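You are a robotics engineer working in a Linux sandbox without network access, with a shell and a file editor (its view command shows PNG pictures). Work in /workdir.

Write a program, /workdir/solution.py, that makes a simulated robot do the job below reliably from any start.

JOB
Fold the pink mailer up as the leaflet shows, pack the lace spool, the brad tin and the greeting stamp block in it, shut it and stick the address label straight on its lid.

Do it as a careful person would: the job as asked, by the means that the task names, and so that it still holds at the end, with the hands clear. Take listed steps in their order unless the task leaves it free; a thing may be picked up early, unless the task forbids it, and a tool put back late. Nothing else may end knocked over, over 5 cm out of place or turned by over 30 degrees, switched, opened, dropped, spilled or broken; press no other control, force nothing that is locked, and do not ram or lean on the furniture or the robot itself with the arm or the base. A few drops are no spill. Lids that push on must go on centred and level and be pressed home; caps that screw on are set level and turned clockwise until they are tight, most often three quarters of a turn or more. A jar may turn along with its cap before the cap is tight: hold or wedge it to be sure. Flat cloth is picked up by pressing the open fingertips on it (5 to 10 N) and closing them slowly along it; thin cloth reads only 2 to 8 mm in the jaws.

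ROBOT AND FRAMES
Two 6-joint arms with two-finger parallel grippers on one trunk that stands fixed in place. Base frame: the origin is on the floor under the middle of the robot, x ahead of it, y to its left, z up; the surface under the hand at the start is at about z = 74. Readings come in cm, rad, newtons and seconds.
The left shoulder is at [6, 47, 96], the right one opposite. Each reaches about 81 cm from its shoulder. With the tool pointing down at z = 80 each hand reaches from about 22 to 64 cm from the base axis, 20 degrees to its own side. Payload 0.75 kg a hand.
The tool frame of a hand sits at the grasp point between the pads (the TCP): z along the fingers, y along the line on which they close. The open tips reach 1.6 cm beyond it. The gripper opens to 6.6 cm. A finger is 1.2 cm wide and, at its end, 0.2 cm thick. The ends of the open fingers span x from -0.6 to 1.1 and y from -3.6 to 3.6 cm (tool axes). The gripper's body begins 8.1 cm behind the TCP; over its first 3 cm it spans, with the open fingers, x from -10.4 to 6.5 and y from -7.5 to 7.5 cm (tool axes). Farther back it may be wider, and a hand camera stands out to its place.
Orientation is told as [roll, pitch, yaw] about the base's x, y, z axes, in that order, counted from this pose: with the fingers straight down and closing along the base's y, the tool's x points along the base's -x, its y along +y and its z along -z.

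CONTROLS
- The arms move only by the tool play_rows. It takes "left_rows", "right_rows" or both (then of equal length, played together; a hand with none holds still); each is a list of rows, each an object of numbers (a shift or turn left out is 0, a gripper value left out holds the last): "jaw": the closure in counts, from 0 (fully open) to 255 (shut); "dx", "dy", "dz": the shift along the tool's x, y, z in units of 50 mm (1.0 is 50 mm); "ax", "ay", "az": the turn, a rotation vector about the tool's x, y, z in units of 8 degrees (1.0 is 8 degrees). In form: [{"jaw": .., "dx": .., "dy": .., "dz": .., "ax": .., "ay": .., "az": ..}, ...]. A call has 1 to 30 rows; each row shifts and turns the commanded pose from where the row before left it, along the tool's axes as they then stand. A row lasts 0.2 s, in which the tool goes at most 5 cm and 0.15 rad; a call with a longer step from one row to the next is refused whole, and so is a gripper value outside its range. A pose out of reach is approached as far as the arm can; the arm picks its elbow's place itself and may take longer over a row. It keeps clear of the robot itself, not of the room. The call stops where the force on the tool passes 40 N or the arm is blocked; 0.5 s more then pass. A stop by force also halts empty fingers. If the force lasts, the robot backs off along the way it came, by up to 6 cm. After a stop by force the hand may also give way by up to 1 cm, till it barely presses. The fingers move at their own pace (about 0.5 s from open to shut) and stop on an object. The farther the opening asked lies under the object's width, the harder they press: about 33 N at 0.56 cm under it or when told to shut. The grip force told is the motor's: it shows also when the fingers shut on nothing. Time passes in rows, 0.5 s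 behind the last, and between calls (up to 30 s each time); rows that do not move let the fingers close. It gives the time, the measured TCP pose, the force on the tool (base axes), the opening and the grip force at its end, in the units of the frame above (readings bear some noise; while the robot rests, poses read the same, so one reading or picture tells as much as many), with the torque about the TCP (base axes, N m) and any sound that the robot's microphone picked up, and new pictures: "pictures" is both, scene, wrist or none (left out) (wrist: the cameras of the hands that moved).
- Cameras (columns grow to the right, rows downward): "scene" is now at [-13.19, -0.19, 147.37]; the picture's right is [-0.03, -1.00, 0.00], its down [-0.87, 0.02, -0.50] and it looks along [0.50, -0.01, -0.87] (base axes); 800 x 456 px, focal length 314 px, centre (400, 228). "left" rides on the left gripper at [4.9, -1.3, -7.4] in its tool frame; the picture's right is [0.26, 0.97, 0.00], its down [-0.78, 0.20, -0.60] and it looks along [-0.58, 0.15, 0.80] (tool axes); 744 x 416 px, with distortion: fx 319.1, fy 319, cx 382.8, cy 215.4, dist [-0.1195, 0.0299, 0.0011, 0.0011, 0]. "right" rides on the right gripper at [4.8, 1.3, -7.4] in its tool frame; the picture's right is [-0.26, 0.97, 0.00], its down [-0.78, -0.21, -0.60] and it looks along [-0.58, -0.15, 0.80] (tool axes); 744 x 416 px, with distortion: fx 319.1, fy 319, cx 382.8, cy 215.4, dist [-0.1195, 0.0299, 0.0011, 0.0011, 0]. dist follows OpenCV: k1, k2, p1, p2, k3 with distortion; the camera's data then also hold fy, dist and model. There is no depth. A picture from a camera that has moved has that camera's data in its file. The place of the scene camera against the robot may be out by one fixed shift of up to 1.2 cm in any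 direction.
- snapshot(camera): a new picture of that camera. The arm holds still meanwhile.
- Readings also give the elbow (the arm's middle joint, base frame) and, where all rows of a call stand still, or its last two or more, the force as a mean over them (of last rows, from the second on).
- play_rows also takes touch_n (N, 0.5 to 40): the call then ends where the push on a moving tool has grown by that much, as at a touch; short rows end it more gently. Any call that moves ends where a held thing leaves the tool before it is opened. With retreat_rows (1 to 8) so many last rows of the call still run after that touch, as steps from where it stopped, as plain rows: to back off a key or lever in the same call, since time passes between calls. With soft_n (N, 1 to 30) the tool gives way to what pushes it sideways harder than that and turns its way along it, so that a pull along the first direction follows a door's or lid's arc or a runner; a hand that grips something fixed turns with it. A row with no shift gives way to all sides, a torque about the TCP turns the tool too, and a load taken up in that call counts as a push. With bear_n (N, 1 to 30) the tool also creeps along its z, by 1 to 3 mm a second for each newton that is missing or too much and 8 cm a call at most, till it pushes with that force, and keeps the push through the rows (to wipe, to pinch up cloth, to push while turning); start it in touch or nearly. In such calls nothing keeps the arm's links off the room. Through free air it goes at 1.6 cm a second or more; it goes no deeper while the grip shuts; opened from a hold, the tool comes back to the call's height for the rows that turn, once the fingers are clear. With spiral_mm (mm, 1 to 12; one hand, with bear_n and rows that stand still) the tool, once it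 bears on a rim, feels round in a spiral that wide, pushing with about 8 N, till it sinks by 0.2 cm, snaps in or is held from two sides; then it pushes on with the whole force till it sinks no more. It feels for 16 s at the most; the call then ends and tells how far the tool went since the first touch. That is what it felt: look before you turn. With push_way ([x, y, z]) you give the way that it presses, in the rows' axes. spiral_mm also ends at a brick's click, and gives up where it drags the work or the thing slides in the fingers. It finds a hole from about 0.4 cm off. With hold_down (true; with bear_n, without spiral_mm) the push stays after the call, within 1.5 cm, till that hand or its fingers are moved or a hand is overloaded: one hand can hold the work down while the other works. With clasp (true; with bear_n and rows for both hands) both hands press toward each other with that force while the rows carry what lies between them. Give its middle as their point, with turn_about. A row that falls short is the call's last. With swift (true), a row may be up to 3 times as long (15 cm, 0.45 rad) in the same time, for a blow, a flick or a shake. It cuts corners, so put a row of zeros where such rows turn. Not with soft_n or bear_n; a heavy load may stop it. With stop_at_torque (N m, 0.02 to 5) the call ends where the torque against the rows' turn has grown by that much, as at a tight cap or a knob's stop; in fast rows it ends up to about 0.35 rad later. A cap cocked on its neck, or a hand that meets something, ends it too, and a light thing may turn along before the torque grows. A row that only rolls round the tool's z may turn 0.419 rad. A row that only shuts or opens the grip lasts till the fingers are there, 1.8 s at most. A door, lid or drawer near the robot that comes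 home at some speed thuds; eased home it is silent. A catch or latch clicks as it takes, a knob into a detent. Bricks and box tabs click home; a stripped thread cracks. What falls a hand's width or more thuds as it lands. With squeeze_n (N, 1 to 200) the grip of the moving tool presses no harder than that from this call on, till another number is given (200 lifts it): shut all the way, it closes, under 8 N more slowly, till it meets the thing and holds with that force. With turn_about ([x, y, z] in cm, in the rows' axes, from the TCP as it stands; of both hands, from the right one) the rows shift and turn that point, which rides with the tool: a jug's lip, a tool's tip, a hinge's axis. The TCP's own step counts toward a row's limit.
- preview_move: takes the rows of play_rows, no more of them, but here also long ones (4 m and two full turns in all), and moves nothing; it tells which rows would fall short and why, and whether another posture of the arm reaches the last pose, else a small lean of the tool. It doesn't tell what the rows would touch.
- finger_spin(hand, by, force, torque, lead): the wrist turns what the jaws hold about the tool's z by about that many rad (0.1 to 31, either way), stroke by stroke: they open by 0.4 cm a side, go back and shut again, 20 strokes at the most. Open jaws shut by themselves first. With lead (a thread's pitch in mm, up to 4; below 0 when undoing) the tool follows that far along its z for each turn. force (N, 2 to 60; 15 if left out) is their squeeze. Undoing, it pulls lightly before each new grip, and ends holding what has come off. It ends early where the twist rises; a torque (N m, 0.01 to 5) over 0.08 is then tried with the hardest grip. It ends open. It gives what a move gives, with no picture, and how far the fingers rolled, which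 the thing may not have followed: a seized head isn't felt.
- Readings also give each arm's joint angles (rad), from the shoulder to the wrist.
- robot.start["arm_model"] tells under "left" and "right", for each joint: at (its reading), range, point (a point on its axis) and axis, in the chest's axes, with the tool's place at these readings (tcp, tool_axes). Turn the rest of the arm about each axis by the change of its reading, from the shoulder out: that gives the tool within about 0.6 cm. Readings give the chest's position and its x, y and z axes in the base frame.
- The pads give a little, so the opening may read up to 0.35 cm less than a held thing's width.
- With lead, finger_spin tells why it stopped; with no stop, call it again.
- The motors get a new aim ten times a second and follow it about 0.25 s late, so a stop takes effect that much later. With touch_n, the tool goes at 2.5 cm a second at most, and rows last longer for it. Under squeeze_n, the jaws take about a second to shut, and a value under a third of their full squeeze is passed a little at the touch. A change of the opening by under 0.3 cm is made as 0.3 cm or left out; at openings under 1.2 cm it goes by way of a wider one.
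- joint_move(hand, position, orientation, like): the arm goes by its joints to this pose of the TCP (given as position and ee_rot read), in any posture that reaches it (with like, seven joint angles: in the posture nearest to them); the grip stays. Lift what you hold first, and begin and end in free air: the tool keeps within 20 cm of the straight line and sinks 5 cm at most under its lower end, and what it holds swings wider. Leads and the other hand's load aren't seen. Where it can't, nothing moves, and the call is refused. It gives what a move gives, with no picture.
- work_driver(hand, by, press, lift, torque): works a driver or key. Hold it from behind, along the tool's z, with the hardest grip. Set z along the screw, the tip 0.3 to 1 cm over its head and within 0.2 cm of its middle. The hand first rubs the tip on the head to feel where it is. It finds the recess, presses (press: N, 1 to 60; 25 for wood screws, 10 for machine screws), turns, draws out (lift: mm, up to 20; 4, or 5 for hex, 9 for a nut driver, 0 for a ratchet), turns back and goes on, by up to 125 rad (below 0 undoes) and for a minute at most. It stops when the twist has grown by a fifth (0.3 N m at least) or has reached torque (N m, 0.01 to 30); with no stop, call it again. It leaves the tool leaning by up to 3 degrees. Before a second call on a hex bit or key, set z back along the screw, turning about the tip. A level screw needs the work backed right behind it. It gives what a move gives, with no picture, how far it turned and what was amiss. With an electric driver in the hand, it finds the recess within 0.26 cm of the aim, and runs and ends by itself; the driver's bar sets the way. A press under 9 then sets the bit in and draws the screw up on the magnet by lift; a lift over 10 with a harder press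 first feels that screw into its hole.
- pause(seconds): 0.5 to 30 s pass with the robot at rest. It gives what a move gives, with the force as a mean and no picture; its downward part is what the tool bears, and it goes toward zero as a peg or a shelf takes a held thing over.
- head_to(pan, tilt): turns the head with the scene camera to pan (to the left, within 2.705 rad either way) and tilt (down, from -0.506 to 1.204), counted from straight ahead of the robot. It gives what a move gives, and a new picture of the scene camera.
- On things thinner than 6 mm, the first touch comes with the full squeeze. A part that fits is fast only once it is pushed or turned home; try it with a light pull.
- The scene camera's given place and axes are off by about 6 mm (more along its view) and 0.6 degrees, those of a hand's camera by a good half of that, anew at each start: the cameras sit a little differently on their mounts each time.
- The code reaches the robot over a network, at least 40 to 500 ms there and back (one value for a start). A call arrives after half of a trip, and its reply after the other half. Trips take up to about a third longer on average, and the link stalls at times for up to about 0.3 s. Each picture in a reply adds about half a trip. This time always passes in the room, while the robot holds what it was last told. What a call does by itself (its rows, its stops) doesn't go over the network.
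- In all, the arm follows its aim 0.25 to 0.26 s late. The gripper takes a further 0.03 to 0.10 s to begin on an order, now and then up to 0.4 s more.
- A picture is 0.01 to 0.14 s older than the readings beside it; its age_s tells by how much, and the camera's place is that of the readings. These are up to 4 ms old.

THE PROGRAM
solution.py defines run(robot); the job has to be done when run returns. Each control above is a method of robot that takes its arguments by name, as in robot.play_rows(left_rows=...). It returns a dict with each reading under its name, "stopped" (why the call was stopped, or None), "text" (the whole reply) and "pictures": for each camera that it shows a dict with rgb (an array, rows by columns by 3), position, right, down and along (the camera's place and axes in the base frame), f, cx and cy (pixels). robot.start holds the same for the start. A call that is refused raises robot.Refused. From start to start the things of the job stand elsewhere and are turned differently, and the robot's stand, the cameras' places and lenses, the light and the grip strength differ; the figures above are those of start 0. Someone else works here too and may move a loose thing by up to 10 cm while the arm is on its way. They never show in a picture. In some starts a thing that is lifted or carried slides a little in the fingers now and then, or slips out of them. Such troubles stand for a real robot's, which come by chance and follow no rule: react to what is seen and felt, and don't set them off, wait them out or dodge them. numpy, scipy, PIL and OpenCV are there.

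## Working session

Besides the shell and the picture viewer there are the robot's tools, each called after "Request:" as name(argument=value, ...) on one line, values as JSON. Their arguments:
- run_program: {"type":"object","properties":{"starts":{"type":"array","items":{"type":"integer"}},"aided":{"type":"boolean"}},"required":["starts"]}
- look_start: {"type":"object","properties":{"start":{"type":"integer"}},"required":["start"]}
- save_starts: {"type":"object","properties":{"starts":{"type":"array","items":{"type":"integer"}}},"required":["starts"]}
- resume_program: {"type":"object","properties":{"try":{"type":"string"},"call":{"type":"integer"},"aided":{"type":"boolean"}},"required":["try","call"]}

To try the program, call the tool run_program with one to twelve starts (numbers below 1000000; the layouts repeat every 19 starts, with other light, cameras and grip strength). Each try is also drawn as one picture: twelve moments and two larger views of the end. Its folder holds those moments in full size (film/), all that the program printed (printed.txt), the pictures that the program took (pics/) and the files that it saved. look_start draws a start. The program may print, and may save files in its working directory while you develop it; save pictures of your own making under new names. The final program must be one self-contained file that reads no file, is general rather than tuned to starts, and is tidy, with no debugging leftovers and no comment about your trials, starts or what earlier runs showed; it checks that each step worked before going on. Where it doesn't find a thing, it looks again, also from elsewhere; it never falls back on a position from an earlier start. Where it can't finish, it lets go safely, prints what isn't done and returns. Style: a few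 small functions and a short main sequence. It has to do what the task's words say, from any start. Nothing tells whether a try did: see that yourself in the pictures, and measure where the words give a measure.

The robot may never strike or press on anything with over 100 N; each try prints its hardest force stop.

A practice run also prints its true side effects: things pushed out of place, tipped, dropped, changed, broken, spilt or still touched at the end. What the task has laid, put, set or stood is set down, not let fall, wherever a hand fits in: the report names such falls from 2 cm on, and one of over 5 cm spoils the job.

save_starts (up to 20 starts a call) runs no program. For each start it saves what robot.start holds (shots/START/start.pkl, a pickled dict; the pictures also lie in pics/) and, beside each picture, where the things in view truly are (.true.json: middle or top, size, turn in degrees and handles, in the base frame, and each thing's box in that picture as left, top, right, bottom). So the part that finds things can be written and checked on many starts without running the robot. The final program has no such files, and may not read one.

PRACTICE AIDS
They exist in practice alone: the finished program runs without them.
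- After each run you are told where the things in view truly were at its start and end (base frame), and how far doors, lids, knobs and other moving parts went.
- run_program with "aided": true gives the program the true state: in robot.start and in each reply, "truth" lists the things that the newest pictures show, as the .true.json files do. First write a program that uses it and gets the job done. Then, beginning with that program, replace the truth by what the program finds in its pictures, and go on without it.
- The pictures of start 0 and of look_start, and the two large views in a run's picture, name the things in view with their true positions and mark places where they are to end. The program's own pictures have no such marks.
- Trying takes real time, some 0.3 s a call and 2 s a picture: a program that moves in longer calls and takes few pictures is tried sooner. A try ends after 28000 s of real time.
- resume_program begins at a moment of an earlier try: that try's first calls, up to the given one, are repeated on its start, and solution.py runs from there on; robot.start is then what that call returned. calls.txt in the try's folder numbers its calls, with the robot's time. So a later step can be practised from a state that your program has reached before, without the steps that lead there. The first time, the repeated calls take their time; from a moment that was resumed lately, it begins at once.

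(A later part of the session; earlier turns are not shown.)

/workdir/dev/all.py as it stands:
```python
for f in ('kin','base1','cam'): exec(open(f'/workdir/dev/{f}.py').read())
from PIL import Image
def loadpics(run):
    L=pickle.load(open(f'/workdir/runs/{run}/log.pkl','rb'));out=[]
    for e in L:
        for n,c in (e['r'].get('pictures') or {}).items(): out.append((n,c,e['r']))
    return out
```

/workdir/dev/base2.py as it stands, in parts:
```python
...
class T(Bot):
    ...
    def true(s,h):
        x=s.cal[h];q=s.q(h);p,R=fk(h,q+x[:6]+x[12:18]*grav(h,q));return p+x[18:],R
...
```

```bash
cd /workdir; ls; ls src dev; wc -l src/* dev/*.py
```

```text
dev
pics
runs
shots
solution.py
src
start0
v
dev:
aid.py
all.py
base0.py
base1.py
base2.py
cal.py
cam.py
e10.py
e11.py
e2.py
e3.py
e4.py
e5.py
e6.py
e7.py
e8.py
e9.py
fit0.py
kin.py
loc.py
mk.sh
sheet.py
sim.py
t1.py
t10.py
t2.py
t3.py
t4.py
t5.py
t6.py
t7.py
t8.py
t9.py
top.py

src:
a_geometry.py
b_rig.py
c_mailer.py
e_fold.py
  154 src/a_geometry.py
  128 src/b_rig.py
   65 src/c_mailer.py
  106 src/e_fold.py
   60 dev/aid.py
    7 dev/all.py
   19 dev/base0.py
   57 dev/base1.py
   87 dev/base2.py
    1 dev/cal.py
   15 dev/cam.py
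   17 dev/e10.py
   10 dev/e11.py
   25 dev/e2.py
   16 dev/e3.py
   16 dev/e4.py
   20 dev/e5.py
    9 dev/e6.py
   20 dev/e7.py
   12 dev/e8.py
   14 dev/e9.py
   34 dev/fit0.py
   28 dev/kin.py
    7 dev/loc.py
   12 dev/sheet.py
  125 dev/sim.py
   20 dev/t1.py
   16 dev/t10.py
   15 dev/t2.py
   23 dev/t3.py
   24 dev/t4.py
   49 dev/t5.py
   14 dev/t6.py
   16 dev/t7.py
   14 dev/t8.py
   25 dev/t9.py
   18 dev/top.py
 1298 total
```

```bash
cd /workdir; cat src/a_geometry.py src/b_rig.py src/c_mailer.py src/e_fold.py
```

```text
"""Folds a mailer box from its flat blank, packs three things in it, shuts it and labels it."""
from collections import namedtuple

import cv2
import numpy as np
from scipy.ndimage import map_coordinates
from scipy.optimize import least_squares
from scipy.spatial.transform import Rotation

TABLE = 74.0
OPEN = 6.6
HANDS = ('left', 'right')
OTHER = {'left': 'right', 'right': 'left'}
SIGN = {'left': -1, 'right': 1}

Aim = namedtuple('Aim', 'p R gap')


class Failed(Exception):
    """A step could not be done."""


# ---------------------------------------------------------------- geometry

def vec(*v):
    return np.array(v, float)


def unit(v):
    return np.asarray(v, float) / np.linalg.norm(v)


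def sin(degrees):
    return np.sin(np.radians(degrees))


def cos(degrees):
    return np.cos(np.radians(degrees))


def turn(rotvec):
    return Rotation.from_rotvec(rotvec).as_matrix()


def rotvec(R):
    return Rotation.from_matrix(R).as_rotvec()


def rot_y(a):
    c, s = np.cos(a), np.sin(a)
    return np.array([[c, 0, s], [0, 1, 0], [-s, 0, c]])


def rot_z(a):
    c, s = np.cos(a), np.sin(a)
    return np.array([[c, -s, 0], [s, c, 0], [0, 0, 1]])


def wrap(a, period=2 * np.pi):
    return (a + period / 2) % period - period / 2


def down(x=0, y=0):
    """The direction of fingers that point down and lean, tip first, by so many degrees toward x and y."""
    return unit([np.tan(np.radians(x)), np.tan(np.radians(y)), -1])


class Frame:
    """An origin and three axes, possibly mirrored, in which places for a hand are told."""

    def __init__(self, origin, axes):
        self.origin, self.axes = np.asarray(origin, float), axes

    def point(self, p):
        return self.origin + np.asarray(p, float) @ self.axes.T

    def local(self, p):
        return (np.asarray(p, float) - self.origin) @ self.axes

    def aim(self, tip, along, camera, gap, finger=None):
        """The tool pose with the fingers along a direction and the hand camera on a given side.

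        The tip of the finger on the side `finger`, else the point between both tips, comes to `tip`."""
        z = unit(self.axes @ along)
        y = unit(np.cross(z, self.axes @ camera))
        R = np.column_stack([np.cross(y, z), y, z])
        which = 0 if finger is None else np.sign(y @ self.axes @ finger)
        return Aim(self.point(tip) - R @ vec(.25, which * gap / 2, 1.6), R, gap)


BASE = Frame([0, 0, 0], np.eye(3))


def shifted(aim, x=0, y=0, z=0):
    return aim._replace(p=aim.p + vec(x, y, z))


# ---------------------------------------------------------------- the arms

JOINT_LOW = vec(-3.054, -1.815, .2, -3.054, -1.83, -3.054)
JOINT_HIGH = vec(3.054, 1.22, 3.1, 3.054, 2.199, 3.054)
UPPER_ARM, FOREARM, HAND_LENGTH = vec(5.95, 0, 30), 30.0, 19.97


def shoulder(hand):
    return vec(6, -47 * SIGN[hand], 96)


def arm_chain(hand, q):
    """Elbow, wrist, tool point, tool axes and the six joint axes."""
    m = SIGN[hand]
    R1 = rot_z(m * q[0])
    R2 = R1 @ rot_y(q[1])
    R3 = R2 @ rot_y(q[2])
    R4 = R3 @ rot_z(m * q[3])
    R5 = R4 @ rot_y(q[4])
    R6 = R5 @ rot_z(m * q[5])
    elbow = shoulder(hand) + R2 @ UPPER_ARM
    wrist = elbow + R3[:, 2] * FOREARM
    axes = [m * R1[:, 2], R1[:, 1], R1[:, 1], m * R3[:, 2], R4[:, 1], m * R5[:, 2]]
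    return elbow, wrist, wrist + R6[:, 2] * HAND_LENGTH, R6, np.array(axes)


def forward(hand, q):
    return arm_chain(hand, q)[2:4]


def inverse(hand, p, R):
    """Joint angles for a tool pose, or None where it is out of reach."""
    m, upper = SIGN[hand], np.linalg.norm(UPPER_ARM)
    w = p - HAND_LENGTH * R[:, 2] - shoulder(hand)
    bend = (w @ w - upper ** 2 - FOREARM ** 2) / (2 * upper * FOREARM)
    if abs(bend) > 1:
        return None
    bend, crank = np.arccos(bend), np.arctan2(UPPER_ARM[0], UPPER_ARM[2])
    waist = np.arctan2(w[1], w[0])
    lift = np.arctan2(np.hypot(w[0], w[1]), w[2]) - crank
    lift -= np.arctan2(FOREARM * np.sin(bend), upper + FOREARM * np.cos(bend))
    M = (rot_z(waist) @ rot_y(lift + bend + crank)).T @ R
    q = vec(m * waist, lift, bend + crank, m * np.arctan2(M[1, 2], M[0, 2]),
            np.arccos(np.clip(M[2, 2], -1, 1)), m * np.arctan2(M[2, 1], -M[2, 0]))
    return q if (q > JOINT_LOW).all() and (q < JOINT_HIGH).all() else None


def gravity_load(hand, q):
    """Rough torque (N m) that the arm's weight puts on each joint."""
    elbow, wrist, _, R, axes = arm_chain(hand, q)
    pivots = np.array([shoulder(hand), shoulder(hand), elbow, wrist, wrist, wrist])
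    load = np.zeros(6)
    for centre, mass, last in (((pivots[0] + elbow) / 2, .8, 2), ((elbow + wrist) / 2, .7, 3),
                               (wrist + 8 * R[:, 2], .9, 6)):
        arm = (centre - pivots[:last]) / 100
        load[:last] += 9.81 * mass * (arm[:, 0] * axes[:last, 1] - arm[:, 1] * axes[:last, 0])
    return load


# ---------------------------------------------------------------- moving

FRICTION = np.radians([.1, .8, .48, .13, .28, .2])
SAG = np.radians([0, -.07, -.03, -.7, -.3, 0])


class Arm:
    """One arm: its calibration, where it is meant to be, and the pose that its motors were told."""

    def __init__(self, hand, reading):
        self.hand = hand
        self.offset, self.flex, self.shift = np.zeros(6), np.zeros(6), np.zeros(3)
        self.way, self.bias = np.zeros(6), np.zeros(6)
        self.read(reading)
        self.aim = Aim(*self.true_pose(), OPEN)
        self.stop()

    def read(self, reading):
        self.q = np.delete(reading[self.hand + '_joint angles'], 2)
        self.force = np.array(reading[self.hand + '_ft_force'])
        self.gap = reading[self.hand + '_gripper_width']
        R = Rotation.from_euler('xyz', reading[self.hand + '_ee_rot']).as_matrix() @ np.diag([-1., 1, -1])
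        self.pose = np.array(reading[self.hand + '_position']), R

    def stop(self):
        """After a stop the motors hold the pose that was reached."""
        self.told, self.q_aim = self.pose, self.q.copy()
        self.aim = Aim(*self.true_pose(), self.aim.gap)

    def true_pose(self):
        p, R = forward(self.hand, self.q + self.offset + self.flex * gravity_load(self.hand, self.q))
        return p + self.shift, R

    def joints(self, aim):
        """The joint readings at which the tool truly is at aim, or None."""
        q = inverse(self.hand, aim.p - self.shift, aim.R)
        return None if q is None else q - self.offset - self.flex * gravity_load(self.hand, q)

    def row(self, aim):
        """The row that takes the tool on to aim, with the joints' friction and sag allowed for."""
        q = self.joints(aim)
        if q is None:
            raise Failed(f'a place is out of the {self.hand} arm\'s reach')
        self.way = np.clip(self.way + (q - self.q_aim) / np.radians(.1), -1, 1)
        p, R = forward(self.hand, q + self.way * FRICTION + SAG * gravity_load(self.hand, q) + self.bias)
        shift, spin = self.told[1].T @ (p - self.told[0]), rotvec(self.told[1].T @ R)
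        spin *= min(1, .148 / max(np.linalg.norm(spin), 1e-9))
        shift *= min(1, 4.9 / max(np.linalg.norm(shift), 1e-9))
        self.told = self.told[0] + self.told[1] @ shift, self.told[1] @ turn(spin)
        self.q_aim, self.aim = q, aim
        values = [*shift / 5, *np.degrees(spin) / 8, round(255 * (1 - aim.gap / OPEN))]
        return dict(zip(('dx', 'dy', 'dz', 'ax', 'ay', 'az', 'jaw'), map(float, values)))

    def line(self, aims, step):
        """Straight pieces through the aims, at most step cm a row."""
        path = [self.aim]
        for b in aims:
            a = path[-1]
            spin = rotvec(a.R.T @ b.R)
            n = int(np.ceil(max(np.linalg.norm(b.p - a.p) / step, np.linalg.norm(spin) / min(.12, .08 * step), .1)))
            path += [Aim(a.p + (b.p - a.p) * t, a.R @ turn(spin * t), b.gap) for t in np.arange(1, n + 1) / n]
        return path[1:]

    def arc(self, aim):
        """The way to an aim on which the joints turn evenly; for long moves in free air."""
        a, b = inverse(self.hand, *self.aim[:2]), inverse(self.hand, *aim[:2])
        if a is None or b is None:
            raise Failed(f'a place is out of the {self.hand} arm\'s reach')
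        for n in range(1, 200):
            poses = [forward(self.hand, a + (b - a) * t) for t in np.linspace(0, 1, n + 1)]
            if all(np.linalg.norm(u[0] - v[0]) < 3.5 and np.linalg.norm(rotvec(u[1].T @ v[1])) < .125
                   for u, v in zip(poses, poses[1:])):
                return [Aim(p, R, aim.gap) for p, R in poses[1:]]


class Rig:
    """Both arms, moved in true coordinates."""

    def __init__(self, robot):
        self.robot = robot
        self.arms = {hand: Arm(hand, robot.start) for hand in HANDS}
        self.reply = robot.start

    def take(self, reply):
        self.reply = reply
        for arm in self.arms.values():
            arm.read(reply)

    def play(self, paths, free=False, **options):
        """Plays paths (hand: aims, one a row). Tells whether they ran to their end."""
        n = max(map(len, paths.values()))
        before = {hand: self.arms[hand].q for hand in paths}
        for first in range(0, n, 30):
            rows = {hand + '_rows': [self.arms[hand].row(path[min(i, len(path) - 1)])
                                     for i in range(first, min(n, first + 30))] for hand, path in paths.items()}
            self.take(self.robot.play_rows(**rows, **options))
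            if self.reply['stopped']:
                for hand in paths:
                    self.arms[hand].stop()
                return False
        for hand in paths if free else ():
            arm = self.arms[hand]
            arm.bias += .3 * np.clip(arm.q_aim - arm.q, -.015, .015) * (abs(arm.q - before[hand]) > .015)
        return True

    def move(self, hand, *aims, step=1.5, **options):
        return self.play({hand: self.arms[hand].line(aims, step)}, **options)

    def grip(self, hand, gap, **options):
        return self.play({hand: [self.arms[hand].aim._replace(gap=gap)] * 2}, **options)

    def wait(self, seconds):
        self.take(self.robot.pause(seconds=seconds))

    def travel(self, hand, aim, height):
        """Goes up till the fingers are height cm over the table, across, and down to aim."""
        arm = self.arms[hand]
        start, over = arm.aim, shifted(aim, z=max(0, TABLE + height + 1.6 - aim.p[2]))
        path = arm.line([shifted(start, z=max(0, TABLE + height + 1.6 - start.p[2]))], 3)
        arm.aim = path[-1]
        path += arm.arc(over) + [over]
        arm.aim = over
        path += arm.line([aim], 2)
        arm.aim = start
        if not self.play({hand: path}, free=True):
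            raise Failed(f'the {hand} arm was stopped on its way')


# ---------------------------------------------------------------- the mailer

CARD = .3
HALF_WIDTH, HALF_DEPTH, WALL = 9.33, 5.65, 6.33
EAR_X, EAR, SIDE_END, TOP_END, INNER_END = 9.0, 5.26, 15.65, 16.3, 22.45
LID_Y, TUCK_Y, WING_X = 11.94, 22.94, 8.22

Panel = namedtuple('Panel', 'parent pivot axis outline')


def blank_panels():
    """The blank lying flat, x to the right and y toward the lid. Angles count toward the shut box."""
    def mirrored(half):
        return half + [(-x, y) for x, y in reversed(half)]

    def both_ends(half):
        return half + [(x, -y) for x, y in reversed(half)]

    panels = {
        'base': Panel(None, (0, 0), (1, 0), mirrored([(HALF_WIDTH, -HALF_DEPTH), (HALF_WIDTH, HALF_DEPTH)])),
        'front wall': Panel('base', (0, -HALF_DEPTH), (-1, 0), mirrored([(EAR_X, -11.98), (EAR_X, -HALF_DEPTH)])),
        'back wall': Panel('base', (0, HALF_DEPTH), (1, 0), mirrored([(EAR_X, HALF_DEPTH), (EAR_X, LID_Y)])),
        'lid': Panel('back wall', (0, LID_Y), (1, 0), mirrored([(WING_X, LID_Y), (WING_X, TUCK_Y)])),
        'tuck flap': Panel('lid', (0, TUCK_Y), (1, 0),
                           mirrored([(7.75, TUCK_Y), (7.75, 26.6), (7.2, 28), (5.75, 28.57)]))}
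    ear = [(EAR_X, 5.9), (EAR_X + EAR, 5.9), (EAR_X + EAR, 10.17), (11.63, 11.66), (EAR_X, 11.66)]
    wing = [(WING_X, 12.2), (10.58, 13.04), (12.51, 15.09), (13.6, 16.9), (13.6, 20.37), (WING_X, 22.25)]
    for hand, s in SIGN.items():
        for name, parent, x, outline in (
                ('front ear', 'front wall', EAR_X, [(x, -y) for x, y in reversed(ear)]),
                ('back ear', 'back wall', EAR_X, ear),
                ('outer wall', 'base', HALF_WIDTH, both_ends([(HALF_WIDTH, -5.65), (SIDE_END, -5.65)])),
                ('wall top', hand + ' outer wall', SIDE_END, both_ends([(SIDE_END, -5.4), (TOP_END, -5.4)])),
                ('inner wall', hand + ' wall top', TOP_END, both_ends([(TOP_END, -5.4), (INNER_END, -5.11)])),
                ('lid wing', 'lid', WING_X, wing)):
            panels[f'{hand} {name}'] = Panel(parent, (s * x, 0), (0, -s), [(s * u, y) for u, y in outline][::s])
    return panels


PANELS = blank_panels()


class Mailer:
    """Where the mailer lies and how far each crease is folded (degrees)."""

    def __init__(self, x, y, yaw):
        self.place = vec(x, y, yaw)
        self.angles = {name: 0. for name in PANELS if name != 'base'}

    def frame(self, hand='right'):
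        """The floor of the box on the table, with x toward the side of that hand."""
        return Frame([*self.place[:2], TABLE], rot_z(np.radians(self.place[2])) * [SIGN[hand], 1, 1])

    def panel(self, name, hand='right', angles=None):
        """The frame that carries a panel's flat coordinates (z = 0 in the middle of the card) to where it is."""
        angles = {**self.angles, **(angles or {})}
        origin, axes = np.zeros(3), np.eye(3)
        while name != 'base':
            pivot = vec(*PANELS[name].pivot, 0)
            fold = turn(vec(*PANELS[name].axis, 0) * np.radians(angles[name]))
            origin, axes, name = pivot + fold @ (origin - pivot), fold @ axes, PANELS[name].parent
        floor = self.frame()
        return Frame(floor.point(origin + [0, 0, CARD / 2]), floor.axes @ axes * [SIGN[hand], 1, 1])


# ---------------------------------------------------------------- folding

def pin(job, hand, u=4., y=1.3, gap=OPEN):
    """Pins the blank to the table with both fingertips."""
    side = job.box.frame(hand)
    over, pressed = (side.aim((u, y, z), down(x=-30), (-1, 0, 0), gap) for z in (2.5, -.2))
    job.travel(hand, over)
    job.rig.move(hand, pressed, step=.7)


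def let_go(job, hand, gap=None, rise=3.):
    """Opens the fingers, if asked, and draws them back along their length."""
    if gap is not None:
        job.rig.grip(hand, gap, squeeze_n=200)
    aim = job.rig.arms[hand].aim
    job.rig.move(hand, aim._replace(p=aim.p - rise * aim.R[:, 2]))


def hook(job, hand, pivot, out):
    """Gives aims for the outer fingertip of an open hand, by its distance from a crease and its height."""
    side, out = job.box.frame(hand), vec(*out, 0)
    camera = (0, -1, 0) if out[0] else (1, 0, 0)

    def at(distance, z, lean=5, gap=OPEN):
        return side.aim(vec(*pivot, z) + distance * out, down(*-lean * out[:2]), camera, gap, finger=out)
    return at


def pry(job, hand, pivot, out, length, angle=55):
    """Lifts the edge of a flat panel with the friction of a fingertip, far enough for it to stay off the table."""
    at = hook(job, hand, pivot, out)
    job.travel(hand, at(length + 1, 2))
    job.rig.move(hand, at(length + 1, -.7), step=.7)
    radius = length - .9
    job.rig.move(hand, at(radius, -.6), at(radius, .2), step=.3)
    job.rig.move(hand, *(at(radius * cos(a), .1 + radius * sin(a)) for a in np.arange(5, angle + 1, 5)), step=.5)
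    job.rig.move(hand, at(length + 1.5, length * sin(angle)))


def fold_flat(job, hand, pivot, out, length, dwell=3):
    """Goes under a raised edge and folds the panel right over, so that it springs back to about upright."""
    at = hook(job, hand, pivot, out)
    job.travel(hand, at(length + 1.3, .7, 12), low=True)
    rise = [at(d * length, z * length, 12) for d, z in ((.9, .14), (.7, .42), (.35, .6))]
    over = [at(.64 * length * cos(a), .3 + .64 * length * sin(a), 12 + (a - 90) / 7) for a in range(90, 181, 15)]
    job.rig.move(hand, *rise, *over, step=.8)
    job.rig.wait(dwell)
    job.rig.move(hand, *over[::-1], at(1.5, .7 * length, 12), at(2.5, length + 2, 12))


def twist(job, hand, name, tip, along, camera, peak, parents, dwell=3):
    """Pinches a standing flap, turns it about its crease up to peak degrees and lets it go."""
    def at(angle, gap, back=0.):
        flap = job.box.panel(name, hand, {name: angle, **(parents if gap == 0 else {})})
        return flap.aim(vec(*tip, 0) - back * unit(along), along, camera, gap)
    start = job.box.angles[name]
    job.travel(hand, at(start, 4.5, back=4.5))
    job.rig.move(hand, at(start, 4.5))
    job.rig.grip(hand, 0, squeeze_n=12)
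    job.rig.move(hand, *(at(a, 0) for a in np.linspace(start, peak, 16)))
    job.rig.wait(dwell)
    job.rig.move(hand, *(at(a, 0) for a in np.linspace(peak, .55 * peak, 8)))
    let_go(job, hand, 2., rise=4.5)


def raise_back_wall(job, hand):
    """Swings the back wall up by its ear and keeps it there, with the ear pressed onto the floor of the box."""
    name, side = hand + ' back ear', job.box.frame(hand)

    def at(wall, ear, gap, z=0.):
        tip = job.box.panel(name, hand, {'back wall': wall, name: ear}).point((EAR_X + 3.1, 8.5, 0))
        return side.aim(side.local(tip) + vec(0, 0, z), down(y=wall / 3), (0, 1, 0), gap)
    wall, ear = job.box.angles['back wall'], job.box.angles[name]
    job.travel(hand, at(wall, ear, 4.5, z=4))
    job.rig.move(hand, at(wall, ear, 4.5))
    job.rig.grip(hand, 0, squeeze_n=8)
    job.rig.move(hand, *(at(a, 90, 0) for a in np.linspace(wall, 90, 12)), at(90, 90, 0, z=-.1), step=.6)
    job.rig.grip(hand, 0, squeeze_n=25)
    job.rig.move(hand, at(90, 90, 0, z=-.6), step=.3)


def raise_side(job, hand):
    """Sweeps a side up against the ears and bends its inner wall over them."""
    at = hook(job, hand, (HALF_WIDTH, 0), (1, 0))
    job.travel(hand, at(14, 1.2, 10))
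    rise = [at(r * cos(a), r * sin(a), 10, gap)
            for a, r, gap in ((8, 12, OPEN), (25, 11.5, OPEN), (45, 11.2, 5), (65, 11, 3.5), (85, 10.8, 2))]
    over = [at(4.2 * cos(a), WALL + .3 + 4.2 * sin(a), 10 + (a - 90) / 8, 1.4) for a in range(105, 211, 15)]
    job.rig.move(hand, *rise, *over, step=1)
    job.rig.wait(3)
    job.rig.move(hand, *over[::-1], at(5, 11, 10, 1.4), at(10, 11, 10, 1.4))


def roll_side(job, hand):
    """Pinches the outer and the inner wall together till the tabs are in their slots."""
    side = job.box.frame(hand)

    def at(u, z, lean, gap):
        return side.aim((u, 0, z), down(x=-lean), (0, 1, 0), gap, finger=(1, 0, 0))
    job.travel(hand, at(17, 3.2, 45, OPEN))
    job.rig.move(hand, at(13, 2.6, 45, OPEN), at(9.6, 3, 45, OPEN), step=.8)
    job.rig.move(hand, *(at(9.6, 2.8, lean, gap) for lean, gap in (
        (40, 6.2), (35, 5.6), (30, 5), (25, 4.4), (20, 3.7), (15, 3), (10, 2.3), (5, 1.6))), step=.8, squeeze_n=200)
    job.rig.move(hand, side.aim((EAR_X, 0, 2.4), down(), (0, 1, 0), 0))
```

```bash
cd /workdir; cat dev/cam.py dev/fit0.py dev/t5.py dev/sheet.py dev/top.py; ls runs runs/017_start3 shots/3 shots/3/pics; cat runs/017_start3/calls.txt | head -30
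```

```text
import cv2
def cam_axes(c): return np.column_stack([c['right'],c['down'],c['along']])
def project(c,P,pose=None):
    p,R=(c['position'],cam_axes(c)) if pose is None else pose
    X=(np.asarray(P,float)-p)@R;z=np.maximum(X[...,2],1e-3);x,y=X[...,0]/z,X[...,1]/z
    r2=x*x+y*y
    if 'dist' in c:
        k1,k2,p1,p2,k3=c['dist'];g=1+r2*(k1+r2*(k2+r2*k3))
        x,y=x*g+2*p1*x*y+p2*(r2+2*x*x),y*g+p1*(r2+2*y*y)+2*p2*x*y
    return np.stack([c['f']*x+c['cx'],c.get('fy',c['f'])*y+c['cy']],-1)
def rays(c,uv,pose=None):
    R=cam_axes(c) if pose is None else pose[1]
    K=np.array([[c['f'],0,c['cx']],[0,c.get('fy',c['f']),c['cy']],[0,0,1]])
    n=cv2.undistortPointsIter(np.asarray(uv,float).reshape(-1,1,2),K,np.array(c.get('dist',np.zeros(5)),float),None,None,(3,30,1e-9))[:,0]
    return np.column_stack([n,np.ones(len(n))])@R.T
from scipy.optimize import least_squares
from scipy.ndimage import map_coordinates
HALF=[(0,-10.9),(.7,-11.2),(1.,-11.9),(9,-11.9),(12.4,-11.6),(14.75,-10.4),(14.75,-5.85),None,(14.9,-5.65),(15.65,-5.65),None,(15.7,-5.3),(22.4,-5.25),None,(22.4,-1.8),(22.4,1.8),None,(22.4,5.25),(15.7,5.3),None,(14.75,5.85),(14.75,10.4),(12.4,11.6),(10,11.8),None,(10,12.7),(11.5,13.9),(13,15.8),(13.9,18),(13.9,20.9),(8.22,22.4),None,(7.75,23),(7.75,26.6),(7.2,28),(5.75,28.6),(0,28.6)]
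def outline(half,step=.4):
    P=[];N=[]
    for a,b in zip(half,half[1:]):
        if a is None or b is None: continue
        a,b=np.array(a,float),np.array(b,float);L=np.linalg.norm(b-a);n=max(1,int(L/step));d=(b-a)/L
        for k in range(n):
            p=a+(b-a)*(k+.5)/n
            for s in(1,-1): P.append([s*p[0],p[1],0]);N.append([s*d[1],-d[0],0])
    return np.array(P),np.array(N)
def pinkness(rgb):
    a=cv2.GaussianBlur(rgb.astype(np.float32),(0,0),.8);s=a.sum(2)+30
    return (a[...,0]+a[...,2]-2*a[...,1])/s, a.max(2)
def match(c,pk,val,P,N,pose,reach):
    u=project(c,P,pose);n=project(c,P+.1*N,pose)-u;n/=np.linalg.norm(n,axis=1)[:,None]+1e-9
    t=np.arange(-reach-4,reach+4.1);S=u[:,None]+n[:,None]*t[None,:,None]
    H,W=pk.shape;ins=(S[...,0]>1)&(S[...,0]<W-2)&(S[...,1]>1)&(S[...,1]<H-2)
    a=map_coordinates(pk,[S[...,1],S[...,0]],order=1);v=map_coordinates(val,[S[...,1],S[...,0]],order=1)*ins
    g=a[:,3:-5]-a[:,5:-3];ok=(v[:,:-8]>110)&(v[:,8:]>110)&(a[:,:-8]>.08)&(a[:,8:]<.05)
    gg=g*ok*np.exp(-.5*(t[4:-4]/reach)**2);k=np.clip(gg.argmax(1),1,g.shape[1]-2);i=np.arange(len(k))
    good=gg[i,k]>.012
    den=g[i,k-1]-2*g[i,k]+g[i,k+1];off=np.clip(.5*(g[i,k-1]-g[i,k+1])/np.minimum(den,-1e-6),-1,1)
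    return good,u+n*(t[4:-4][k]+off)[:,None],n
def fitcam(c,P,N):
    pk,val=pinkness(c['rgb']);p0,Rc=c['position'],cam_axes(c);x=np.zeros(6)
    pose=lambda x:(p0+x[:3],ex(x[3:])@Rc)
    for reach in (40,30,20,12,8,5,4,4):
        g,q,n=match(c,pk,val,P,N,pose(x),reach)
        f=lambda x:np.r_[((project(c,P[g],pose(x))-q[g])*n[g]).sum(1)/max(1,reach/6),x[:3]/1.,x[3:]/.05]
        o=least_squares(f,x,loss='cauchy',f_scale=1.);x=o.x
    cov=np.linalg.inv(o.jac.T@o.jac)
    return pose(x),x,g.sum(),np.median(abs(o.fun[:-6])),(P[g],q[g],n[g]),np.sqrt(np.diag(cov))
exec(open('dev/all.py').read());exec(open('dev/fit0.py').read())
g0=dict(fy=11.9,ey=11.75,ecx=12.1,ex_=14.6,ecy=10.3,ix=22.45,iy0=5.35,iy1=5.15,w1x=10.2,w1y=12.7,w2x=12.,w2y=14.4,wx=13.8,w3y=17.,w4y=20.4,w5y=22.2,tx=7.8,ty=28.45,sx=8.65,sy0=1.8,sy1=4.15,sl=5.88)
def half(g):
    globals().update({'g_'+k:v for k,v in g.items()})
    return [(1.5,-g_fy),(8.8,-g_fy),None,(9.2,-g_ey),(g_ecx,-g_ey),(g_ex_,-g_ecy),(g_ex_,-6.8),None,(16.4,-g_iy0),(g_ix,-g_iy1),None,(g_ix,-1.6),(g_ix,1.6),None,(g_ix,g_iy1),(16.4,g_iy0),None,(g_ex_,6.8),(g_ex_,g_ecy),(g_ecx,g_ey),(10.5,g_ey),None,(g_w1x,g_w1y),(g_w2x,g_w2y),(g_wx,g_w3y),(g_wx,g_w4y),(8.4,g_w5y),None,(g_tx,23.3),(g_tx,26.4),None,(5.6,g_ty),(0,g_ty)]
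CNT={}
def outl(g):
    P=[];N=[];hf=half(g)
    for i,(a,b) in enumerate(zip(hf,hf[1:])):
        if a is None or b is None: continue
        a,b=np.array(a,float),np.array(b,float);L=np.linalg.norm(b-a);n=CNT.setdefault(i,max(1,int(L/.4)));d=(b-a)/L
        p=a+np.outer((np.arange(n)+.5)/n,b-a)
        for s in(1,-1): P.append(np.c_[s*p[:,0],p[:,1],0*p[:,0]]);N.append(np.tile([s*d[1],-d[0],0],(n,1)))
    return np.vstack(P),np.vstack(N)
def grav(h,q):
    P,R,pts,ax=chain(h,q);S,E,W=pts[0],pts[2],pts[3]
    m=[((S+E)/2,.8,1),((E+W)/2,.7,2),(W+R[:,2]*8,.9,5)]
    return np.array([sum(np.cross(c-pts[j],[0,0,-9.81*k])@ax[j]/100 for c,k,l in m if l>=j) for j in range(6)])
def campose(h,c,r,x):
    q=q6(r[h+'_joint angles']);pt,Rt=np.array(r[h+'_position']),rot_of(r[h+'_ee_rot'])
    p0,Ra=fk(h,q);p1,R1=fk(h,q+x[:6]+x[12:18]*grav(h,q));D=R1@Ra.T
    pc=Rt.T@(c['position']-pt)+x[6:9];Rc=ex(x[9:12])@Rt.T@cam_axes(c)
    return pt+p1-p0+D@Rt@pc+x[18:21],D@Rt@Rc
if __name__=='__main__':
  runs=(('003_start3',[31.2,-2.5,74.25],-91.7),('003_start0',[31.5,-7.0,74.25],-53.8))
  keys=list(g0)[:18];G=np.array([g0[k] for k in keys])
  sig=np.r_[[.05]*6,[.3]*3,[.01]*3,[.01]*6,[.5]*3]
  X=np.zeros((2,2,21));Bx=np.zeros((2,3));data=[]
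  for i,(run,c0,yaw) in enumerate(runs):
    for n,c,r,pose,cnt,med,obs,sd in pickle.load(open(f'v/{run}.fit','rb')):
        if n!='scene': data.append([i,n,c,r,pose,pinkness(c['rgb'])])
  def place(i,P,b): return P@rz(np.radians(runs[i][2])+b[2]).T+runs[i][1]+[b[0],b[1],0]
  for it,reach in enumerate((6,8,5,4,4,3,3)):
    P,N=outl({**g0,**dict(zip(keys,G))});obs=[]
    for i,n,c,r,pose,(pk,val) in data:
        if it: pose=campose(n,c,r,X[i,int(n=='right')])
        Pw=place(i,P,Bx[i]);obs.append(match(c,pk,val,Pw,place(i,P+N,Bx[i])-Pw,pose,reach))
    def un(v): return v[:84].reshape(2,2,21),v[84:90].reshape(2,3),v[90:]
    def f(v,split=False):
        X,Bx,G=un(v);P,N=outl({**g0,**dict(zip(keys,G))});Pw=[place(i,P,Bx[i]) for i in(0,1)];out=[]
        for (i,n,c,r,_,_),(g,q,nn) in zip(data,obs):
            out.append(((project(c,Pw[i][g],campose(n,c,r,X[i,int(n=='right')]))-q[g])*nn[g]).sum(1))
        if split: return out
        return np.r_[np.concatenate(out)*.5,(X/sig).ravel(),(Bx/[.03,.03,.005]).ravel(),(G-[g0[k] for k in keys])/.3]
    o=least_squares(f,np.r_[X.ravel(),Bx.ravel(),G],loss='soft_l1',f_scale=.7,max_nfev=12,x_scale=np.r_[np.tile(sig,4),[.03,.03,.005]*2,[.3]*18]);X,Bx,G=un(o.x)
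    print(it,np.array([np.median(abs(a)) for a in f(o.x,True)]).mean())
  print(dict(zip(keys,G.round(2).tolist())),Bx)
  for x in X.reshape(4,21): print('dq',np.degrees(x[:6]),'cam',x[6:9],np.degrees(x[9:12]),'comp',np.degrees(x[12:18]),'base',x[18:])
  pickle.dump((X,Bx,G,keys),open('v/ba.pkl','wb'))
import sys,glob
from PIL import Image,ImageDraw
def sheet(files,out,cols=4,w=400,crop=None):
    ims=[Image.open(f).convert('RGB') for f in files]
    if crop: ims=[i.crop(crop) for i in ims]
    h=int(w*ims[0].height/ims[0].width)
    S=Image.new('RGB',(cols*w,h*((len(ims)+cols-1)//cols)))
    for k,(i,f) in enumerate(zip(ims,files)):
        i=i.resize((w,h),Image.LANCZOS);ImageDraw.Draw(i).text((3,3),f.split('/')[-1][:-4],fill=(0,255,0));S.paste(i,(k%cols*w,k//cols*h))
    S.save(out)
if __name__=='__main__':
    sheet(sys.argv[3:],'v/a.png',int(sys.argv[1]),int(sys.argv[2]))
exec(open('/workdir/dev/all.py').read())
import json,sys
def top(c,x0=5,x1=80,y0=-60,y1=60,k=3.2,z=74):
    xs=np.arange(x1,x0,-1/k);ys=np.arange(y1,y0,-1/k)
    X,Y=np.meshgrid(xs,ys,indexing='ij');u=project(c,np.stack([X,Y,X*0+z],-1)).astype(np.float32)
    im=cv2.remap(c['rgb'],u[...,0],u[...,1],cv2.INTER_LINEAR)
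    for y in(-40,-20,0,20,40): cv2.line(im,(int((y1-y)*k),0),(int((y1-y)*k),len(im)),(0,160,0),1)
    for x in(20,40,60): cv2.line(im,(0,int((x1-x)*k)),(im.shape[1],int((x1-x)*k)),(0,160,0),1)
    return im
if __name__=='__main__':
    ims=[]
    for s in range(19):
        st=pickle.load(open(f'shots/{s}/start.pkl','rb'));im=top(st['pictures']['scene'],x0=15,x1=75)
        cv2.putText(im,str(s),(3,15),0,.6,(255,0,0),2);ims.append(im)
        T={t['name']:t for t in json.load(open(f'shots/{s}/pics/000_scene.true.json'))['things']}
        print(s,*[(n.split()[-1],T[n]['centre'][:2],T[n]['yaw']) if n in T else None for n in('pink mailer','address label','brad tin','lace spool')])
    ims.append(ims[0]*0)
    Image.fromarray(np.vstack([np.hstack(ims[i:i+4]) for i in range(0,20,4)])).save('v/a.png')
runs:
002_start0
003_start0
003_start3
004_start3
005_start3
006_start3
007_start3
008_start3
009_start3
010_start3
011_start3
012_start3
013_start3
014_start3
015_start3
016_start3
017_start3

runs/017_start3:
calls.txt
film
film.png
log.pkl
out.txt
pics
printed.txt
solution.py
states.pkl

shots/3:
pics
start.pkl

shots/3/pics:
000_left.json
000_left.png
000_left.true.json
000_right.json
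000_right.png
000_right.true.json
000_scene.json
000_scene.png
000_scene.true.json
1 5.7 s play_rows
2 6.5 s play_rows
3 7.2 s play_rows
4 8.6 s play_rows
5 9.4 s play_rows
6 10.1 s play_rows
7 13.3 s play_rows
8 14.1 s play_rows
9 14.8 s play_rows
10 15.6 s play_rows
11 17.2 s play_rows
12 18.0 s play_rows
13 19.9 s play_rows
14 22.7 s play_rows
15 23.9 s play_rows
16 25.3 s play_rows
17 26.7 s play_rows
18 28.1 s play_rows
19 29.6 s play_rows
20 31.0 s play_rows
21 34.4 s play_rows
22 40.0 s pause
23 40.8 s play_rows
24 46.3 s pause
25 47.1 s play_rows
26 52.7 s pause
27 53.4 s play_rows
28 54.2 s play_rows
29 57.2 s play_rows
30 58.0 s play_rows
```

View /workdir/start0/pics/000_scene.png

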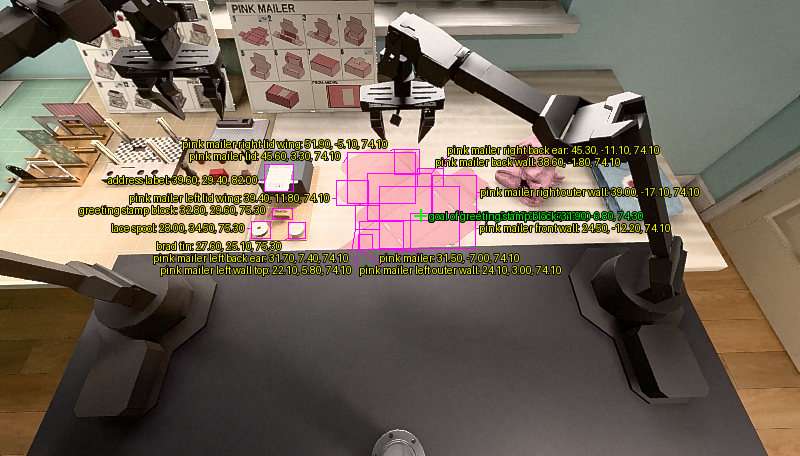

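```bash
cd /workdir; python3 dev/top.py > /dev/null; python3 - <<'E'
import json
t=json.load(open('shots/3/pics/000_scene.true.json'))
print([x['name'] for x in t['things']]); print(t['things'][0]); print([x for x in t['things'] if 'label' in x['name']])
E
grep -l -i "swap" runs/*/* 2>/dev/null | head
```

```text
['pink mailer', 'lace spool', 'pink mailer inside', 'brad tin', 'greeting stamp block', 'address label', 'pink mailer front wall', 'pink mailer left outer wall', 'pink mailer left front ear', 'pink mailer left wall top', 'pink mailer back wall', 'pink mailer left back ear', 'pink mailer left inner wall', 'pink mailer right front ear', 'pink mailer right outer wall', 'pink mailer right back ear']
{'name': 'pink mailer', 'centre': [31.2, -2.5, 74.1], 'size': [18.6, 11.3, 0.3], 'yaw': -92.0, 'tilt': 0, 'foot_top_z': [74.0, 74.3], 'box': [448, 221, 521, 277]}
[{'name': 'address label', 'centre': [41.0, 34.8, 82.0], 'size': [6.0, 8.5, 0.0], 'yaw': -87.0, 'tilt': 0, 'foot_top_z': [81.9, 82.1], 'box': [373, 155, 401, 178]}]
runs/004_start3/log.pkl
```

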